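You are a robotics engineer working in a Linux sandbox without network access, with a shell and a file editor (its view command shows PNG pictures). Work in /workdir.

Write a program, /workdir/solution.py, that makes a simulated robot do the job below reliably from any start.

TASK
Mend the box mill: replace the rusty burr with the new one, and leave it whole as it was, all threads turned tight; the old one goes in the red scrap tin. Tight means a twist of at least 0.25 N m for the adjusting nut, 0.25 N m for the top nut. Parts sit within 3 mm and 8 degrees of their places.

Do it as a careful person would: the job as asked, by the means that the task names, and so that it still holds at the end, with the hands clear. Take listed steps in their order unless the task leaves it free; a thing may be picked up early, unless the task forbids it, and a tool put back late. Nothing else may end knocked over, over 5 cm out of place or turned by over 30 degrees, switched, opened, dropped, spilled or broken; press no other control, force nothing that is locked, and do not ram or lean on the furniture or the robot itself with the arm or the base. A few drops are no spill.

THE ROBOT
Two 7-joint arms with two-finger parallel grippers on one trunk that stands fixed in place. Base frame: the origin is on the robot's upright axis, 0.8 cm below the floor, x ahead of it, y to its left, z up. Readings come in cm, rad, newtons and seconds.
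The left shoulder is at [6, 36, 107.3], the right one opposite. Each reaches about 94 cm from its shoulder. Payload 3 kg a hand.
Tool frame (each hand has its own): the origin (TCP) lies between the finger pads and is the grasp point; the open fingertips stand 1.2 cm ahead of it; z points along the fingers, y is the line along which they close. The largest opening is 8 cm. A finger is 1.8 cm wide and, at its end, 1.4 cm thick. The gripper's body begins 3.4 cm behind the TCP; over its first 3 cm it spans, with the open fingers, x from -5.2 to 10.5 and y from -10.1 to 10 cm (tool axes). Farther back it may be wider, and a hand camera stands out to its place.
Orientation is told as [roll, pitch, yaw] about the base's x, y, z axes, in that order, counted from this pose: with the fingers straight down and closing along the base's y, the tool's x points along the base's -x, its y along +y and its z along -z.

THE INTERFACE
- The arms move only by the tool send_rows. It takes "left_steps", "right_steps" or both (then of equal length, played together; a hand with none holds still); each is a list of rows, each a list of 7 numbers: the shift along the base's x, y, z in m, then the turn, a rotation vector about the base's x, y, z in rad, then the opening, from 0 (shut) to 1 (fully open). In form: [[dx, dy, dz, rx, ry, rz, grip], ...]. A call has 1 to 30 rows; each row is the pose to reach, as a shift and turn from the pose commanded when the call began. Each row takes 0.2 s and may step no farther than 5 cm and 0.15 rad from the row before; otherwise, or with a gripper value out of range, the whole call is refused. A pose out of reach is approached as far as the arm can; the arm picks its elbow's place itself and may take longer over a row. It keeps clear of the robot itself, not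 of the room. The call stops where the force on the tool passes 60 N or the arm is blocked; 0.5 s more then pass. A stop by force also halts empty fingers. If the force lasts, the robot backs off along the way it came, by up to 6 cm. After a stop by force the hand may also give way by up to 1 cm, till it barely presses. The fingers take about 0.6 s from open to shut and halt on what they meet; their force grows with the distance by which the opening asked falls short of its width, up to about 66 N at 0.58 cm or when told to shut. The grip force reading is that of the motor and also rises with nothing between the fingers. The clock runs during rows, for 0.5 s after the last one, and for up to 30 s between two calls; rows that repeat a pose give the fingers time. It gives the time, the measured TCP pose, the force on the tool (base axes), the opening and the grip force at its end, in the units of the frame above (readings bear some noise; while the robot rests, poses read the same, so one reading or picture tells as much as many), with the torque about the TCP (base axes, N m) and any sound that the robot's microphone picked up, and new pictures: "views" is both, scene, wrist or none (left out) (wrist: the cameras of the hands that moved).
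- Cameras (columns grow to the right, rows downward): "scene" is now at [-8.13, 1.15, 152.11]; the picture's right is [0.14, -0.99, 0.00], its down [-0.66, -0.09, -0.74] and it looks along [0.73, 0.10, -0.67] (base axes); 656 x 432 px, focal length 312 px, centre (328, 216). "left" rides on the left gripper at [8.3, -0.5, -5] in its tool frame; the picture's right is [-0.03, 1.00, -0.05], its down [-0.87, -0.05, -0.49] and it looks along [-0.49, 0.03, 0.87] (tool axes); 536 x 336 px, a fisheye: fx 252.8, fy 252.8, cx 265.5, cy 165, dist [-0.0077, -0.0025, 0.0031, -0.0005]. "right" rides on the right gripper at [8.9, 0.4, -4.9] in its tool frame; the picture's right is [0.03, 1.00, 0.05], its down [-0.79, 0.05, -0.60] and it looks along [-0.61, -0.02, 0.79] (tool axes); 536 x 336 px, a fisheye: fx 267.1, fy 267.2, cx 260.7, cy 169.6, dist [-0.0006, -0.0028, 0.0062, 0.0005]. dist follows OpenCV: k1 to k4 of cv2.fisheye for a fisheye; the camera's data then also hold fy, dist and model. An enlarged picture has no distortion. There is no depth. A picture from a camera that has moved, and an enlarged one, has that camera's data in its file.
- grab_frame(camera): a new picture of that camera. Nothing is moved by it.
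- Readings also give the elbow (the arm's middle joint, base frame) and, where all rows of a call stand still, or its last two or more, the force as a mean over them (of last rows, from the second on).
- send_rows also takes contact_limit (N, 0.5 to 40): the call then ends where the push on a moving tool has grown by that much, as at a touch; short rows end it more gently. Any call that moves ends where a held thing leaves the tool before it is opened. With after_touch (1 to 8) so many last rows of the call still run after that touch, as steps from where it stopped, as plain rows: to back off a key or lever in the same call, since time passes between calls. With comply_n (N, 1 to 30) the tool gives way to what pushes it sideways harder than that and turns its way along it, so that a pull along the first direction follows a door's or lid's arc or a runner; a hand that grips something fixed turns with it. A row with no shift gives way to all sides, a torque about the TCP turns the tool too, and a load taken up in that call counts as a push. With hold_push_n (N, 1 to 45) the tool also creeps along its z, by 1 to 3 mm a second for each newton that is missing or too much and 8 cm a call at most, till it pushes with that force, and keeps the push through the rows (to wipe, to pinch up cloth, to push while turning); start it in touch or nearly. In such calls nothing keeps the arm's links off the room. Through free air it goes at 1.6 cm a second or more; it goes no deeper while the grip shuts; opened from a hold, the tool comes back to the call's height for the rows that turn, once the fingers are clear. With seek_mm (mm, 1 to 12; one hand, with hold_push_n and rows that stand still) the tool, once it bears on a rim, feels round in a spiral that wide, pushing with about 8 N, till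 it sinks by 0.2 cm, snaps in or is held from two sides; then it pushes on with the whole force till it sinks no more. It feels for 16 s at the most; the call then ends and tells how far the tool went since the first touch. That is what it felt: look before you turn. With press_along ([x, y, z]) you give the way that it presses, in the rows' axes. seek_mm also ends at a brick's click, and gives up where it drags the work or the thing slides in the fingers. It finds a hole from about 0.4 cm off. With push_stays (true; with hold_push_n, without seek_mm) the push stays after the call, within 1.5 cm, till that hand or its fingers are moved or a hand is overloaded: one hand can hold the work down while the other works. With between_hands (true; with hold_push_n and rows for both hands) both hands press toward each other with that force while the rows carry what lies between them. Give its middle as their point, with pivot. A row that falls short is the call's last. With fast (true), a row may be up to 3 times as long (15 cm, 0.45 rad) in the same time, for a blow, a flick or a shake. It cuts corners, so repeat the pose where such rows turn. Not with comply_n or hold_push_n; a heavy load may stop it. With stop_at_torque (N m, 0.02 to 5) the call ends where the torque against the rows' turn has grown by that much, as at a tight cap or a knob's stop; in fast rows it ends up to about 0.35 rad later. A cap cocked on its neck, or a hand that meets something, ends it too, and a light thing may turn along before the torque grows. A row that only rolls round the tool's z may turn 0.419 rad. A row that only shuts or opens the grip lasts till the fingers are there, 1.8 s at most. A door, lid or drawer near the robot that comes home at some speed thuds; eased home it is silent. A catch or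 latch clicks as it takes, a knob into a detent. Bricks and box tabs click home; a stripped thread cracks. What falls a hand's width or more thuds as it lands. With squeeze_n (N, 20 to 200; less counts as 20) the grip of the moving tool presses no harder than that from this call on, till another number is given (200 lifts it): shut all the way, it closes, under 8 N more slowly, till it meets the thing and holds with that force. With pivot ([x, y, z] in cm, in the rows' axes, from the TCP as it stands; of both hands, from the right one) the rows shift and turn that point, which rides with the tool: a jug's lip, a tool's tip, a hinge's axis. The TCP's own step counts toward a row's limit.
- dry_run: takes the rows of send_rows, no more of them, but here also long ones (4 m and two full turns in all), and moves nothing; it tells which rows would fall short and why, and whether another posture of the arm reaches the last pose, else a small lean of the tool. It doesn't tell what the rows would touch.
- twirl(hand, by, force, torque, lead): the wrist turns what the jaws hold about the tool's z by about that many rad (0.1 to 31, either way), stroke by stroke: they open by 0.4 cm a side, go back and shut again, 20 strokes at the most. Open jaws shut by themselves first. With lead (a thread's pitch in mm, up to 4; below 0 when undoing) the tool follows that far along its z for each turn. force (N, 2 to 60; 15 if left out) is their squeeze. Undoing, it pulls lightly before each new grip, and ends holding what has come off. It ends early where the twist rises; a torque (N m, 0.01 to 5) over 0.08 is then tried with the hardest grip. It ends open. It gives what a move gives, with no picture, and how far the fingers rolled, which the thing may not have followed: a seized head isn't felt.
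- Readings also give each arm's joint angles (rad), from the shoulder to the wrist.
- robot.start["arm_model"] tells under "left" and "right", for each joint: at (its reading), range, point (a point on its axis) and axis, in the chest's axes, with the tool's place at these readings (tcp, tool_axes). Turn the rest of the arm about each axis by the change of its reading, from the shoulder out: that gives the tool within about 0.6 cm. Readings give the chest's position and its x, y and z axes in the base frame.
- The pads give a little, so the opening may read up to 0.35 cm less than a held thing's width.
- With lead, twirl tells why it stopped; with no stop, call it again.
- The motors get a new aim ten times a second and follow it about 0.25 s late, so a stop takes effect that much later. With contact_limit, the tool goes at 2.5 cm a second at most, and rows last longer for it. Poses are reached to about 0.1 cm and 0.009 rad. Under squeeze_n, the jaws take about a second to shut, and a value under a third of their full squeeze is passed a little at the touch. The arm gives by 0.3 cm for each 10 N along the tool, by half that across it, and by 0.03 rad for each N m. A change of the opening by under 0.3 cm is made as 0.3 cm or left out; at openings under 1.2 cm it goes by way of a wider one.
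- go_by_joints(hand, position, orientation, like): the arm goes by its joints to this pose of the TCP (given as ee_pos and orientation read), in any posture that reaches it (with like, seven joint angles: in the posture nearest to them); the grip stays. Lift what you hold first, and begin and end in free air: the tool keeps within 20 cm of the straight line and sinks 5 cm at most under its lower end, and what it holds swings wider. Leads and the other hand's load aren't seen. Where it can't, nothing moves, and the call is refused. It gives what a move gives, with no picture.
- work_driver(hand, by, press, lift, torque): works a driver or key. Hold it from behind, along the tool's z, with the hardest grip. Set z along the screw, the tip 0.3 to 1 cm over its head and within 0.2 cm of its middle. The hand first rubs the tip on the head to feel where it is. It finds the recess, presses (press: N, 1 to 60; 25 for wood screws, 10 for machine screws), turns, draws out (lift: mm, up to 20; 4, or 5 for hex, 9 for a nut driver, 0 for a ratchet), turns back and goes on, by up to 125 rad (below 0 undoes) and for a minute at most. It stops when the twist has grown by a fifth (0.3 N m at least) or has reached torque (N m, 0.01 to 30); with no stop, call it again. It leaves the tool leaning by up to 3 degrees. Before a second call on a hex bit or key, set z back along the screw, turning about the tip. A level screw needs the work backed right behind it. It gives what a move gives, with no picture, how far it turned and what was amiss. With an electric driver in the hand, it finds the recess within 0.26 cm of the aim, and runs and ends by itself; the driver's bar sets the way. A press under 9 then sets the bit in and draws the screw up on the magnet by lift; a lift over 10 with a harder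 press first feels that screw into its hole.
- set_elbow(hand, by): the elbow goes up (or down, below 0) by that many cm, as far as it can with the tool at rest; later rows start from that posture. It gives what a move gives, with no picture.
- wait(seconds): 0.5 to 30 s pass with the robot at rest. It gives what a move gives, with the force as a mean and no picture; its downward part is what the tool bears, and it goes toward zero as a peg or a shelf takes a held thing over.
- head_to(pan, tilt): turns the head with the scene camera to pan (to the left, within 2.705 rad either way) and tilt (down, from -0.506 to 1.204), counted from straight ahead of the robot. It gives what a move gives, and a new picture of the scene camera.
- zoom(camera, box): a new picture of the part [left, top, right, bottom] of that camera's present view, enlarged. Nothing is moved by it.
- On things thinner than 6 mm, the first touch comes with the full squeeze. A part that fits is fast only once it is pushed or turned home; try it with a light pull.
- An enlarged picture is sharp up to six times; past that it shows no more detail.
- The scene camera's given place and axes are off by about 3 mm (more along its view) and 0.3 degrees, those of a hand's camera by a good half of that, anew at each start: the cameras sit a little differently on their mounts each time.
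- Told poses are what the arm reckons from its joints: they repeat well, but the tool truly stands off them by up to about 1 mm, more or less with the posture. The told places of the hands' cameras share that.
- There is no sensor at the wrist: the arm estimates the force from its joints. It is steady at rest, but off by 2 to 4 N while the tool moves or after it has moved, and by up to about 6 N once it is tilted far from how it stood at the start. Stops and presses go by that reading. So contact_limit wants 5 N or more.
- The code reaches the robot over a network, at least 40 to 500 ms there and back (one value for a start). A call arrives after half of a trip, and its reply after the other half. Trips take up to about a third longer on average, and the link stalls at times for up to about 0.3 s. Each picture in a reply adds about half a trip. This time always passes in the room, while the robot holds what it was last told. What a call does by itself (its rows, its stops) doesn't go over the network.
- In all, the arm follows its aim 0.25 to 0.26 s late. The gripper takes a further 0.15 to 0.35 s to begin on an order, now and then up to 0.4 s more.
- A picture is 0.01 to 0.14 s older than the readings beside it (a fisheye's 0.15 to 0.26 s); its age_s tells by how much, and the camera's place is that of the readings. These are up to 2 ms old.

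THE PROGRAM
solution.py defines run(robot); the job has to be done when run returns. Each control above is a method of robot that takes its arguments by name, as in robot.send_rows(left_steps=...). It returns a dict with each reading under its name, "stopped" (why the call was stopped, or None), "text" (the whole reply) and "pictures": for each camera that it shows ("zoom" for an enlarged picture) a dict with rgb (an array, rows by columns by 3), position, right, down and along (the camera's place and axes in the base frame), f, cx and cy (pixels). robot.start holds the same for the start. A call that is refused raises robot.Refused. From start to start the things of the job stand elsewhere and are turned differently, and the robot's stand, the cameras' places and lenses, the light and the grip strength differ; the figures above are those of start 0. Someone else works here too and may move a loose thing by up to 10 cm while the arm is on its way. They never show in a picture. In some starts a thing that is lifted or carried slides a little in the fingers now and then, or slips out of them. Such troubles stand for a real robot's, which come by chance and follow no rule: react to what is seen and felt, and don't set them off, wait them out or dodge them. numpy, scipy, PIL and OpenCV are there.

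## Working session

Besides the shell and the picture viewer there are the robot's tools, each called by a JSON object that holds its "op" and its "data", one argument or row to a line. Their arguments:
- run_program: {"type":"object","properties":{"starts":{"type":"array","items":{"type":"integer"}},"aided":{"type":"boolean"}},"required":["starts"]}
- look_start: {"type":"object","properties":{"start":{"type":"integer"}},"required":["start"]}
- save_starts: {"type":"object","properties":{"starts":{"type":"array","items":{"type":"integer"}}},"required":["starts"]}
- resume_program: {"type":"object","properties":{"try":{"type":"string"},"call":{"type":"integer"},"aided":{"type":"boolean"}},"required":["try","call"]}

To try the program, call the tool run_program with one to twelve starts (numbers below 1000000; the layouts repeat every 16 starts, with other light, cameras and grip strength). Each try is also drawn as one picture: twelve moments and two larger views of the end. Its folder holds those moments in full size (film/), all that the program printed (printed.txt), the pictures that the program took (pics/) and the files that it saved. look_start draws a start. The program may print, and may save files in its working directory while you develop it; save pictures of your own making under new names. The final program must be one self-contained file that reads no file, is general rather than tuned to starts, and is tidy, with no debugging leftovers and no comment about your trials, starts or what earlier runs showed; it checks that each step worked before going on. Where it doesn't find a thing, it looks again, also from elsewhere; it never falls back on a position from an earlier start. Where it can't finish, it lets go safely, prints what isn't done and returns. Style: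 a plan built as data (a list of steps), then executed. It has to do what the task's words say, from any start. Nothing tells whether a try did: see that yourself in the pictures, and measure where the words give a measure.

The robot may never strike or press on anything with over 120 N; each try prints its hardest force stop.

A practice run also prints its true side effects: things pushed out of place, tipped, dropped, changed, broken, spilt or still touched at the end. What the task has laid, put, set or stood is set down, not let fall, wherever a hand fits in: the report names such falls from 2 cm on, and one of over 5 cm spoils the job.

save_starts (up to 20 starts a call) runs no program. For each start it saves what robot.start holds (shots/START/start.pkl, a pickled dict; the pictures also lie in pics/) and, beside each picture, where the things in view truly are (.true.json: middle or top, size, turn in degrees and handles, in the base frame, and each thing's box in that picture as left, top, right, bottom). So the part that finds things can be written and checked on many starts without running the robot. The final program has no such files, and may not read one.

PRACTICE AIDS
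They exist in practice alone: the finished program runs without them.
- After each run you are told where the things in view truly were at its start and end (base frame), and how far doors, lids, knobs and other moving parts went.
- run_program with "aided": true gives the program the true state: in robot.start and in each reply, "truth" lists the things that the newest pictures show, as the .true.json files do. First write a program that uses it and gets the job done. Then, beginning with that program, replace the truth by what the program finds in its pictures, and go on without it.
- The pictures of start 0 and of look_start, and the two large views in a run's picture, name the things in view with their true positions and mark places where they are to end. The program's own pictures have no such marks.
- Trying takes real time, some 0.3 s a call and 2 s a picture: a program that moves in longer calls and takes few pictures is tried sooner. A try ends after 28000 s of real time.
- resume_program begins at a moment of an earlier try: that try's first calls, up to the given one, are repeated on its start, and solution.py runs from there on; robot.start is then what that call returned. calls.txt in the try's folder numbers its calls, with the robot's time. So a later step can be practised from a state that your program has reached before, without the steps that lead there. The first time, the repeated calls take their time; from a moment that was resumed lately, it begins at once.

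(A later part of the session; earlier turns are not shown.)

View /workdir/pics/m.png

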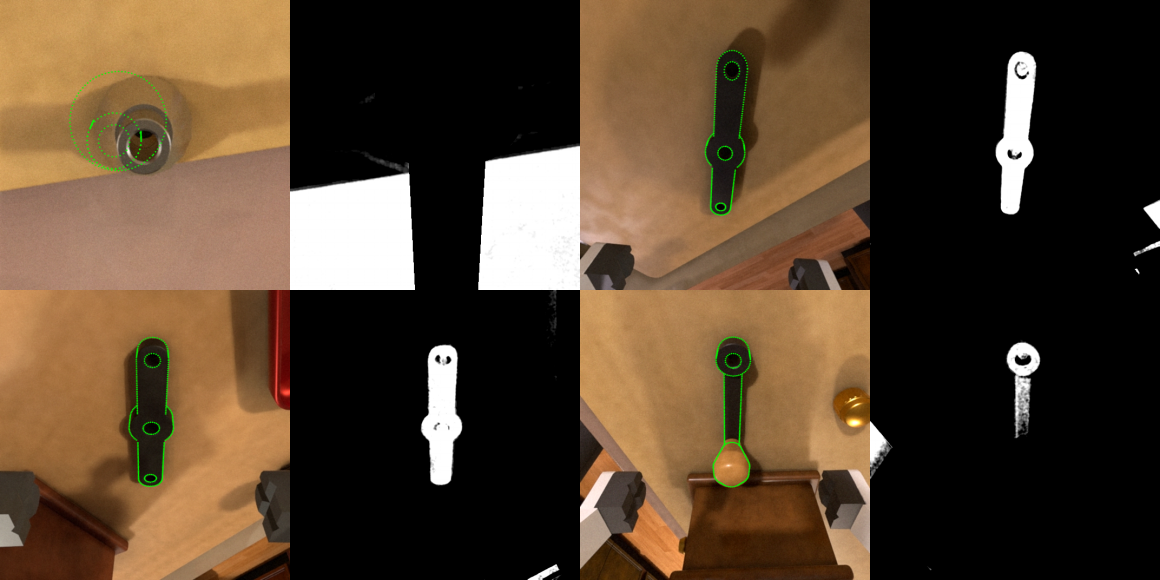

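```bash
cd /workdir && wc -l dev/src/*.py
```

```text
   93 dev/src/10_geometry.py
  265 dev/src/20_shapes.py
   98 dev/src/30_room.py
   73 dev/src/35_things.py
  190 dev/src/40_arm.py
  346 dev/src/50_bench.py
  457 dev/src/60_job.py
   49 dev/src/70_plan.py
   70 dev/src/90_dev.py
 1641 total
```

```bash
cd /workdir && cat dev/src/10_geometry.py dev/src/20_shapes.py
```

```text
import cv2
import numpy as np
from scipy.optimize import least_squares
from scipy.spatial import ConvexHull, cKDTree
from scipy.spatial.transform import Rotation

# ---------------------------------------------------------------- geometry

UP = np.array([0.0, 0.0, 1.0])
FINGERS_DOWN = np.diag([-1.0, 1.0, -1.0])


def spin(vector):
    return Rotation.from_rotvec(vector).as_matrix()


def posed(yaw, pitch=0.0, roll=0.0):
    return Rotation.from_euler("xyz", [roll, pitch, yaw]).as_matrix()


def heading(angle):
    return np.array([np.cos(angle), np.sin(angle), 0.0])


def bearing(vector):
    return float(np.arctan2(vector[1], vector[0]))


def span(vector):
    return float(np.hypot(vector[0], vector[1]))


def wrap(angle, period=2 * np.pi):
    return (angle + period / 2) % period - period / 2


def at_height(point, z):
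    return np.array([point[0], point[1], z])


def project(cam, points):
    """Pixels at which a camera sees the points."""
    rel = np.asarray(points, float) - cam["position"]
    x, y, z = rel @ cam["right"], rel @ cam["down"], rel @ cam["along"]
    if cam.get("model") == "fisheye":
        r = np.maximum(np.hypot(x, y), 1e-9)
        angle = np.arctan2(r, z)
        gain = angle * np.polyval([*cam["dist"][::-1], 1.0], angle ** 2) / r
    else:
        gain = 1 / np.maximum(z, 1e-3)
    return np.stack([cam["cx"] + cam["f"] * x * gain,
                     cam["cy"] + cam.get("fy", cam["f"]) * y * gain], -1)


def in_picture(pic, pixels, margin=1):
    height, width = pic["rgb"].shape[:2]
    return np.all((pixels > margin) & (pixels < [width - margin, height - margin]), -1)


class Chart:
    """A picture redrawn from straight above, true to scale on one level plane."""

    def __init__(self, pic, middle, half, cell):
        steps = [np.arange(-round(h / cell), round(h / cell) + 1) * cell for h in half]
        x, y = np.meshgrid(*steps, indexing="ij")
        self.cell = cell
        self.points = np.dstack([x, y, 0 * x]) + middle
        pixels = project(pic, self.points)
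        self.seen = in_picture(pic, pixels)
        blur = 0.4 * cell * pic["f"] / np.linalg.norm(middle - pic["position"])
        smooth = cv2.GaussianBlur(pic["rgb"].astype(np.float32), (0, 0), max(blur, 0.4))
        self.rgb = cv2.remap(smooth, (pixels - 0.5).astype(np.float32), None,
                             cv2.INTER_LINEAR, borderMode=cv2.BORDER_REPLICATE)
        self.log = np.log(self.rgb + 6)

    def offsets(self, reach, yaw=0.0):
        """Coordinates of a square of cells, along and across a direction."""
        steps = np.arange(-round(reach / self.cell), round(reach / self.cell) + 1) * self.cell
        x, y = np.meshgrid(steps, steps, indexing="ij")
        return x * np.cos(yaw) + y * np.sin(yaw), y * np.cos(yaw) - x * np.sin(yaw)

    def peak(self, score):
        cell = np.unravel_index(np.argmax(score), score.shape)
        return float(score[cell]), self.points[cell].copy()


def mean_under(field, mask):
    """The mean of a field under a mask, for every place of the mask's middle."""
    kernel = mask.astype(np.float32)
    return cv2.filter2D(field.astype(np.float32), -1, kernel / kernel.sum(),
                        borderType=cv2.BORDER_REPLICATE)


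# ---------------------------------------------------------------- shapes
# Sizes are in cm for a mill of scale 1; the scale is measured on the mill at hand.

class Shape:
    """A thing as convex solids, and as circles (x, z, radius, facing) on its level faces."""

    def __init__(self, solids, circles=()):
        self.solids, self.circles = list(solids), list(circles)
        self.walls = [np.unique(ConvexHull(s).equations.round(4), axis=0) for s in self.solids]
        self.core = np.array([0.4 * s.mean(0) + 0.6 * corner for s in self.solids[:2]
                              for corner in s[::max(1, len(s) // 12)]])


def lathe(profile, x=0.0):
    """The corners of a solid of revolution with this profile of (radius, z)."""
    angles = np.linspace(0, 2 * np.pi, 40, endpoint=False)
    return np.array([r * heading(a) + [x, 0, z] for r, z in profile for a in angles])


def block(xs, ys, zs):
    return np.array([[x, y, z] for x in xs for y in ys for z in zs], float)


RIM_Z, RIM_OUTER, RIM_INNER = 11.2, 5.21, 4.09
BOX_HALF, BOX_TOP, SPINDLE_TOP = 5.65, 7.8, 15.6
PIN_X, KNOB_X = 4.55, 7.2

RIM = Shape([], [(0, RIM_Z, RIM_OUTER, 1), (0, RIM_Z, RIM_INNER, 1)])
SPINDLE = Shape([lathe([(0.39, RIM_Z), (0.39, SPINDLE_TOP - 0.1), (0.29, SPINDLE_TOP)])])
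BODY = Shape([block((-BOX_HALF, BOX_HALF), (-BOX_HALF, BOX_HALF), (BOX_TOP - 0.4, BOX_TOP)),
              lathe([(3.0, 9.4), (RIM_OUTER, RIM_Z - 0.4), (RIM_OUTER, RIM_Z)]),
              *(lathe([(0.27, RIM_Z), (0.27, RIM_Z + 0.5), (0.18, RIM_Z + 0.6)], x)
                for x in (-PIN_X, PIN_X)), *SPINDLE.solids], RIM.circles)
BULK = Shape([block((-6.2, 6.2), (-7.0, 7.0), (0, BOX_TOP)), lathe([(5.5, BOX_TOP), (5.5, 11.8)])])
BURR = Shape([lathe([(1.71, 0), (0.95, 1.8)]), lathe([(0.8, 1.8), (0.8, 3.25)])],
             [(0, 3.25, 0.46, 1), (0, 3.25, 0.8, 1), (0, 0, 0.46, -1), (0, 0, 1.68, -1)])
BRIDGE = Shape([np.vstack([lathe([(0.8, 0), (0.8, 0.9)], x) for x in (-4.6, 4.6)]),
                lathe([(1.3, 0), (1.3, 0.9)])],
               [(0, 0.9, 0.48, 1), (-PIN_X, 0.9, 0.4, 1), (PIN_X, 0.9, 0.4, 1)])
ADJUSTER = Shape([lathe([(1.68, 0), (1.68, 1.0)])], [(0, 1.0, 0.5, 1)])
HANDLE = Shape([lathe([(1.0, 0), (1.0, 1.3)]), block((0.8, KNOB_X), (-0.55, 0.55), (0.5, 1.05)),
                lathe([(0.7, 1.3), (1.25, 2.9), (1.15, 3.5), (0.6, 4.0)], KNOB_X)],
               [(0, 1.3, 0.46, 1)])
TOP_NUT = Shape([lathe([(1.15, 0), (1.15, 1.14), (1.07, 1.58), (0.94, 1.77), (0.55, 1.97), (0.1, 2.08)])],
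                [(0, 0, 0.46, -1), (0, 0, 1.12, -1)])


class Pose:
    """Where a shape is: its origin, its axes as columns, and its scale."""

    def __init__(self, origin, axes, scale):
        self.origin, self.axes, self.scale = np.asarray(origin, float), axes, scale

    @property
    def yaw(self):
        return bearing(self.axes[:, 0])

    @property
    def upright(self):
        return self.axes[2, 2] > 0.95

    def out(self, points):
        return self.origin + self.scale * np.asarray(points, float) @ self.axes.T

    def into(self, points):
        return (points - self.origin) @ self.axes / self.scale

    def seen_from(self, frame):
        return Pose(frame.into(self.origin), frame.axes.T @ self.axes, self.scale)

    def carried_by(self, frame):
        return Pose(frame.out(self.origin), frame.axes @ self.axes, self.scale)

    def moved(self, change):
        """The pose after a change of (shift, turn about the origin, growth)."""
        return Pose(self.origin + change[:3], spin(change[3:6]) @ self.axes,
                    self.scale * (1 + change[6]))


# ---------------------------------------------------------------- fitting shapes to pictures

def hidden(points, eye, walls):
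    """Which points a convex solid hides from the eye."""
    depth = points @ walls[:, :3].T + walls[:, 3] + 0.02
    rate = (eye - points) @ walls[:, :3].T
    cross = -depth / np.where(np.abs(rate) < 1e-9, 1e-9, rate)
    return (np.where(rate < 0, cross, 0).max(1, initial=0)
            < np.where(rate >= 0, cross, 1).min(1, initial=1))


def outline(shape, pose, cam, screens=()):
    """Points on a shape's visible edges and the edges' directions, in the shape's frame."""
    eye = pose.into(cam["position"])
    points, tangents = [], []
    for index, solid in enumerate(shape.solids):
        pixels = project(cam, pose.out(solid)).astype(np.float32)
        loop = solid[cv2.convexHull(pixels, returnPoints=False)[:, 0]]
        sides = np.roll(loop, -1, 0) - loop
        lengths = np.linalg.norm(sides, axis=1)
        ends = np.cumsum(lengths)
        marks = np.arange(0.01, ends[-1], 0.12)
        side = np.searchsorted(ends, marks)
        way = sides[side] / lengths[side, None]
        spots = loop[side] + way * (marks - ends[side] + lengths[side])[:, None]
        bare = np.ones(len(spots), bool)
        for walls in shape.walls[:index] + shape.walls[index + 1:]:
            bare &= (spots @ walls[:, :3].T + walls[:, 3]).max(1) > 0.05
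        points.append(spots[bare])
        tangents.append(way[bare])
    for x, z, radius, facing in shape.circles:
        if (eye[2] - z) * facing > 0:
            rays = np.array([heading(a) for a in np.arange(0, 2 * np.pi, 0.12 / radius)])
            points.append(radius * rays + [x, 0, z])
            tangents.append(np.cross(UP, rays))
    points, tangents = np.vstack(points), np.vstack(tangents)
    shown = in_picture(cam, project(cam, pose.out(points)), 4)
    for other, place in [(shape, pose), *screens]:
        for walls in other.walls:
            shown &= ~hidden(place.into(pose.out(points)), place.into(cam["position"]), walls)
    return points[shown], tangents[shown]


def nearest_edges(pic, points, ahead, reach):
    """For each point of an outline, the picture's edge within reach (cm) across it.

    Gives the edges' pixels, their normals in cm for each pixel, and how distinct they are.
    """
    if "tones" not in pic:
        pic["tones"] = np.log(cv2.GaussianBlur(pic["rgb"].astype(np.float32), (0, 0), 1.0) + 20)
    pixels = project(pic, points)
    along = project(pic, ahead) - pixels
    along /= np.maximum(np.linalg.norm(along, axis=1, keepdims=True), 1e-9)
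    normals = along[:, ::-1] * [1, -1]
    per_cm = pic["f"] / np.mean((points - pic["position"]) @ pic["along"])
    width = max(reach * per_cm, 2.5)
    steps = np.arange(-np.ceil(width) - 1, np.ceil(width) + 1.1, 0.5)
    lines = pixels[:, None] + steps[:, None] * normals[:, None] - 0.5
    strips = np.mean([cv2.remap(pic["tones"], (lines + k * along[:, None]).astype(np.float32), None,
                                cv2.INTER_LINEAR, borderMode=cv2.BORDER_REPLICATE)
                      for k in (-2, 0, 2)], 0)
    slope = np.linalg.norm(strips[:, 4:] - strips[:, :-4], axis=-1)
    steps = steps[2:-2]
    crest = (slope[:, 1:-1] >= slope[:, :-2]) & (slope[:, 1:-1] >= slope[:, 2:])
    merit = crest * np.sqrt(slope[:, 1:-1]) * np.exp(-0.5 * (steps[1:-1] / width) ** 2)
    rows, best = np.arange(len(points)), 1 + np.argmax(merit, 1)
    before, top, after = (slope[rows, best + k] for k in (-1, 0, 1))
    offset = steps[best] + np.clip(0.25 * (after - before) / (2 * top - before - after + 1e-6), -0.5, 0.5)
    distinct = np.clip((top - 0.02) / 0.04, 0, 1) * crest[rows, best - 1]
    return pixels + offset[:, None] * normals, normals / per_cm, distinct


def corrected(pic, error):
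    """A picture with its camera shifted and turned by an error given in the camera's axes."""
    axes = np.array([pic["right"], pic["down"], pic["along"]], float).T
    right, down, along = (axes @ spin(error[3:])).T
    return {**pic, "position": pic["position"] + axes @ error[:3],
            "right": right, "down": down, "along": along}


def freedoms(*changes):
    """Ways in which a pose may change, each as (kind, direction, how far it usually does)."""
    rows = np.zeros((len(changes), 13))
    for row, (kind, direction, size) in zip(rows, changes):
        first = {"shift": 0, "turn": 3, "grow": 6, "camera shift": 7, "camera turn": 10}[kind]
        row[first:first + len(direction)] = np.multiply(direction, size)
    return rows


class Fit:
    """A shape's pose, drawn onto the edges in some pictures within the given freedoms."""

    def __init__(self, shape, pose, pics, free, reaches=(0.4, 0.25, 0.12, 0.06), screens=()):
        amounts = np.zeros(len(free))
        self.pose, self.camera_error, self.support = pose, np.zeros(6), 0.0

        def misses(values, matches):
            change = values @ free
            place = pose.moved(change)
            return np.concatenate([
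                np.sum((project(corrected(pic, change[7:]), place.out(points)) - edges) * normals, 1)
                for pic, points, edges, normals, _ in matches])

        for reach in reaches:
            matches = []
            for pic in pics:
                cam = corrected(pic, self.camera_error)
                points, tangents = outline(shape, self.pose, cam, screens)
                if len(points) > 8:
                    matches.append((pic, points, *nearest_edges(
                        cam, self.pose.out(points), self.pose.out(points + 0.01 * tangents), reach)))
                    pic["tones"] = cam["tones"]
            if not matches:
                self.support = 0.0
                return
            distinct = np.concatenate([match[-1] for match in matches])
            for softness in (reach, reach / 2, reach / 3, reach / 3):
                weights = np.sqrt(distinct) / (1 + (misses(amounts, matches) / softness) ** 2)
                amounts = least_squares(lambda v: np.r_[weights * misses(v, matches) / 0.08, v],
                                        amounts, method="lm", max_nfev=4 * len(free) + 4).x
            change = amounts @ free
            self.pose, self.camera_error = pose.moved(change), change[7:]
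            self.support = float(np.mean(distinct * (np.abs(misses(amounts, matches)) < 0.035)))


def sample(field, pixels):
    """A picture's values at the pixels."""
    cells = np.clip(pixels.astype(int), 0, np.array(field.shape[1::-1]) - 1)
    return field[cells[..., 1], cells[..., 0]]


def edge_field(pic, blur):
    """The edges' directions as cosine and sine of the doubled angle, fading where they are weak."""
    tones = cv2.GaussianBlur(np.log(pic["rgb"].astype(np.float32) + 20), (0, 0), blur)
    dv, du = np.gradient(tones, axis=(0, 1))
    uu, vv, uv = (du * du).sum(-1), (dv * dv).sum(-1), (du * dv).sum(-1)
    return np.dstack([uu - vv, 2 * uv]) / (uu + vv + (0.04 / blur) ** 2)[..., None]


def likeness(shape, pose, shifts, pic, edges, colour=None, screens=()):
    """How well a picture shows the shape at each shift from a pose, by edges and by colour."""
    points, tangents = outline(shape, pose, pic, screens)
    if len(points) < 20:
        return np.zeros(len(shifts))
    some = np.linspace(0, len(points) - 1, 70 if len(shifts) > 1 else 500).astype(int)
    spots = pose.out(points[some])
    along = project(pic, pose.out(points[some] + 0.01 * tangents[some])) - project(pic, spots)
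    doubled = 2 * np.arctan2(along[:, 0], -along[:, 1])
    pixels = project(pic, spots + shifts[:, None])
    agreement = np.sum(sample(edges, pixels) * np.c_[np.cos(doubled), np.sin(doubled)], -1)
    score = np.mean(agreement * in_picture(pic, pixels), 1)
    if colour is not None:
        score *= sample(colour, project(pic, pose.out(shape.core) + shifts[:, None])).mean(1)
    return score


def level_grid(reach, step):
    x, y = np.meshgrid(*[np.arange(-round(reach / step), round(reach / step) + 1) * step] * 2)
    return np.c_[x.ravel(), y.ravel(), np.zeros(x.size)]


def pixels_per_cm(pic, point):
    return pic["f"] / np.linalg.norm(point - pic["position"])


def find_rim(pic, middle, scales, reach, screens=()):
    """The hopper's rim on the level of a guess at its middle: score, middle and scale."""
    edges = edge_field(pic, 0.1 * pixels_per_cm(pic, middle))
    shifts = level_grid(reach, 0.2)
    found = []
    for scale in scales:
        pose = Pose(middle - scale * RIM_Z * UP, np.eye(3), scale)
        score = likeness(RIM, pose, shifts, pic, edges, screens=screens)
        found.append((score.max(), middle + shifts[np.argmax(score)], scale))
    return max(found, key=lambda item: item[0])


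def best_yaw(shape, pose, pics, yaws, screens=()):
    """The yaw at which a shape on the mill's axis best matches the pictures."""
    fields = [edge_field(pic, 0.12 * pixels_per_cm(pic, pose.origin)) for pic in pics]
    scores = [sum(likeness(shape, Pose(pose.origin, posed(yaw - pose.yaw) @ pose.axes, pose.scale),
                           np.zeros((1, 3)), pic, edges, screens=screens)[0]
                  for pic, edges in zip(pics, fields)) for yaw in yaws]
    return yaws[int(np.argmax(scores))]
```

```bash
cd /workdir && cat dev/src/30_room.py dev/src/35_things.py
```

```text
# ---------------------------------------------------------------- the board

BOARD_HALF, BOARD_THICKNESS = np.array([14.5, 31.7]), 1.2
WORKTOP_HEIGHT = 77.2


class Board:
    """The mending board: middle of its top, direction of its short side, half sides."""

    def __init__(self, middle, yaw, half):
        self.middle, self.yaw, self.half = middle, yaw, half

    def inset(self, points):
        """How far inside the board's edge the points lie."""
        local = (np.asarray(points) - self.middle) @ posed(self.yaw)
        return np.min(self.half - np.abs(local[..., :2]), -1)

    def under(self, point):
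        """The point of the board, or of the table beside it, that lies under a point."""
        return at_height(point, self.middle[2] - BOARD_THICKNESS * (self.inset(point) < -0.3))

    def grid(self, step):
        points = self.middle + level_grid(self.half.max(), step) @ posed(self.yaw).T
        return points[self.inset(points) > 1]

    def corners(self, margin):
        signs = np.array([[1, 1, 0], [1, -1, 0], [-1, -1, 0], [-1, 1, 0]])
        return self.middle + signs * [*(self.half + margin), 0] @ posed(self.yaw).T


def spot_mill(pic, height):
    """Roughly where the mill stands: a dark reddish box under a grey hopper, on an even ground."""
    x, y = np.meshgrid(np.arange(40, 100.0), np.arange(-60, 80.0))
    places = np.c_[x.ravel(), y.ravel(), np.full(x.size, height)]
    ahead = (places - pic["position"]) * [1, 1, 0]
    ahead /= np.linalg.norm(ahead, axis=1, keepdims=True)
    colours = np.log(cv2.GaussianBlur(pic["rgb"].astype(np.float32), (0, 0), 1.2) + 6)

    def colours_at(offsets):
        points = [places + a * ahead + b * np.cross(UP, ahead) + c * UP for a, b, c in offsets]
        return cv2.remap(colours, (project(pic, points) - 0.5).astype(np.float32), None,
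                         cv2.INTER_LINEAR)

    around = colours_at([(a, b, 0) for a in (-7, -3, 1, 5, 9) for b in (-9, 9)]
                        + [(-9.5, b, 0) for b in (-5, 0, 5)])
    ground = np.median(around, 0)
    box = colours_at([(-5, b, c) for b in (-4.5, -2.5, 2.5, 4.5) for c in (1, 3.5, 6, 8)]) - ground
    hopper = colours_at([r * heading(a) + 11 * UP for r in (3, 4.5) for a in range(6)]) - ground
    score = (np.exp(-np.sum((around - ground) ** 2, -1) / 0.3).mean(0)
             * (np.clip(-box[..., 1] / 0.6, 0, 1)
                * np.clip((box[..., 0] - box[..., 1] + 0.04) / 0.1, 0, 1)).mean(0)
             * (np.clip(-hopper[..., 0] / 0.4, 0, 1)
                * np.clip((hopper[..., 2] - hopper[..., 0]) / 0.25, 0, 1)).mean(0))
    return places[np.argmax(score)] if score.max() > 0.25 else None


def find_board(pic, mill):
    """The board round the mill: a rectangle of straight edges with one colour inside."""
    chart = Chart(pic, mill, (45, 65), 0.4)
    away = np.linalg.norm(chart.points - mill, axis=-1)
    colour = np.median(chart.log[(away > 9) & (away < 13)], 0)
    tint = chart.log - colour
    alike = np.exp(-(tint.mean(-1) / 0.4) ** 2 - tint.var(-1) / 0.003)
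    slopes = np.gradient(cv2.GaussianBlur(chart.log, (0, 0), 0.8), chart.cell, axis=(0, 1))

    def edges(yaw):
        along, across = (np.linalg.norm(slopes[0] * np.cos(a) + slopes[1] * np.sin(a), axis=-1)
                         for a in (yaw, yaw + np.pi / 2))
        return [np.clip((a - 3 * b) / 0.08, 0, 1) for a, b in ((along, across), (across, along))]

    found = []
    for yaw in np.radians(np.arange(-36, 37, 1.5)):
        local = chart.offsets(38, yaw)
        out = np.maximum(*(np.abs(local[k]) - BOARD_HALF[k] for k in (0, 1)))
        score = 2 * mean_under(alike, np.abs(out + 3) < 1.5)
        for axis, edge in enumerate(edges(yaw)):
            for sign in (1, -1):
                line = (np.abs(sign * local[axis] - BOARD_HALF[axis]) < 0.25) & (out < 0.25)
                score += cv2.dilate(mean_under(edge, line), np.ones((5, 9), np.uint8))
        found.append((*chart.peak(score * (away < 22)), yaw))
    score, middle, yaw = max(found, key=lambda item: item[0])
    if score < 2.2:
        return None
    half = BOARD_HALF.copy()
    local = (chart.points - middle) @ posed(yaw)
    for axis, edge in enumerate(edges(yaw)):
        beside = np.abs(local[..., 1 - axis]) < BOARD_HALF[1 - axis] - 3
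        places = BOARD_HALF[axis] + np.arange(-3.2, 3.3, 0.4)
        sides = []
        for sign in (1, -1):
            profile = np.array([edge[beside & (np.abs(sign * local[..., axis] - p) < 0.25)].mean()
                                for p in places])
            sides.append(places[np.argmax(profile >= 0.6 * profile.max())] + 0.3)
        half[axis] = np.mean(sides)
        middle = middle + posed(yaw)[:, axis] * (sides[0] - sides[1]) / 2
    return Board(middle, yaw, half)



# ---------------------------------------------------------------- loose things on the board

MATERIALS = {
    "brass": lambda red, green, blue: (green - blue - 0.2) / 0.25,
    "iron": lambda red, green, blue: np.minimum(-red - 0.5, blue - red - 0.1) / 0.25,
    "steel": lambda red, green, blue: (blue - red - 0.1) / 0.25,
    "rust": lambda red, green, blue: np.minimum(-green - 0.3, 2 * (red - green) + 0.2) / 0.25,
    "red": lambda red, green, blue: (red - green - 0.3) / 0.3,
    "board": lambda red, green, blue: 2 - np.maximum(abs(red - green), abs(green - blue)) / 0.12,
}
TIN_HALF, TIN_TOP, TIN_FLOOR = 4.5, 1.6, 0.4
TIN = Shape([block((-TIN_HALF, TIN_HALF), (-TIN_HALF, TIN_HALF), (0, TIN_TOP))])


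def open_view(pic, screens):
    """The pixels that none of these things cover or border on."""
    free = np.ones(pic["rgb"].shape[:2], np.uint8)
    for shape, pose in screens:
        for solid in shape.solids:
            pixels = np.clip(project(pic, pose.out(solid)), -9999, 9999).astype(np.int32)
            cv2.fillConvexPoly(free, cv2.convexHull(pixels), 0)
    return cv2.erode(free, np.ones((11, 11), np.uint8))


def colour_map(pic, board, material, screens=()):
    """How much each pixel looks like a material, judged against the board's colour.

    Bright steel mirrors what is round it, so sharp changes of brightness count for it as well.
    """
    tones = np.log(cv2.GaussianBlur(pic["rgb"].astype(np.float32), (0, 0), 1.2) + 6)
    free = open_view(pic, screens)
    pixels = project(pic, board.grid(0.7))
    pixels = pixels[in_picture(pic, pixels) & (sample(free, pixels) > 0)]
    ground = np.median(sample(tones, pixels) if len(pixels) > 30 else tones.reshape(-1, 3), 0)
    look = np.clip(MATERIALS[material](*np.moveaxis(tones - ground, -1, 0)), 0, 1)
    if material == "steel":
        window = np.ones((int(0.2 * pixels_per_cm(pic, board.middle)) + 3,) * 2, np.uint8)
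        contrast = cv2.morphologyEx(tones.mean(-1), cv2.MORPH_GRADIENT, window)
        look = np.clip(look + 0.6 * np.clip((contrast - 0.2) / 0.2, 0, 1), 0, 1)
    return free * look


def patches(pic, colour, board, radius):
    """Places on or by the board where a colour forms a patch of about that radius, best first."""
    chart = Chart(pic, board.middle + UP, (32, 46), 0.3)
    field = (sample(colour, project(pic, chart.points)) * chart.seen
             * np.interp(board.inset(chart.points), [-8, -7, 0, 0.3], [0, 0.4, 0.4, 1]))
    out = np.hypot(*chart.offsets(1.4 * radius + 2.6))
    score = (mean_under(field, out < radius)
             - 1.5 * mean_under(field, np.abs(out - 1.4 * radius - 2) < 0.5))
    found = []
    while len(found) < 4 and score.max() > 0.12:
        found.append(board.under(chart.peak(score)[1]))
        score[np.linalg.norm(chart.points - found[-1], axis=-1) < 2 * radius + 2] = 0
    return found


def find_tin(pic, colour, guess):
    """The tin as the rectangle round the red patch near a guess."""
    chart = Chart(pic, guess + 0.8 * TIN_TOP * UP, (11, 11), 0.15)
    red = (sample(colour, project(pic, chart.points)) * chart.seen > 0.5).astype(np.uint8)
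    red = cv2.morphologyEx(red, cv2.MORPH_CLOSE, np.ones((5, 5), np.uint8))
    contours = cv2.findContours(red.T.copy(), cv2.RETR_EXTERNAL, cv2.CHAIN_APPROX_NONE)[0]
    if not contours:
        return None
    middle, sides, angle = max(map(cv2.minAreaRect, contours), key=lambda box: min(box[1]))
    halves = np.array(sides) * chart.cell / 2
    if halves.min() < 0.7 * TIN_HALF or halves.max() > 1.4 * TIN_HALF:
        return None
    origin = at_height(chart.points[0, 0, :2] + np.array(middle) * chart.cell, guess[2])
    return Pose(origin, posed(np.radians(angle)), halves.mean() / TIN_HALF)
```

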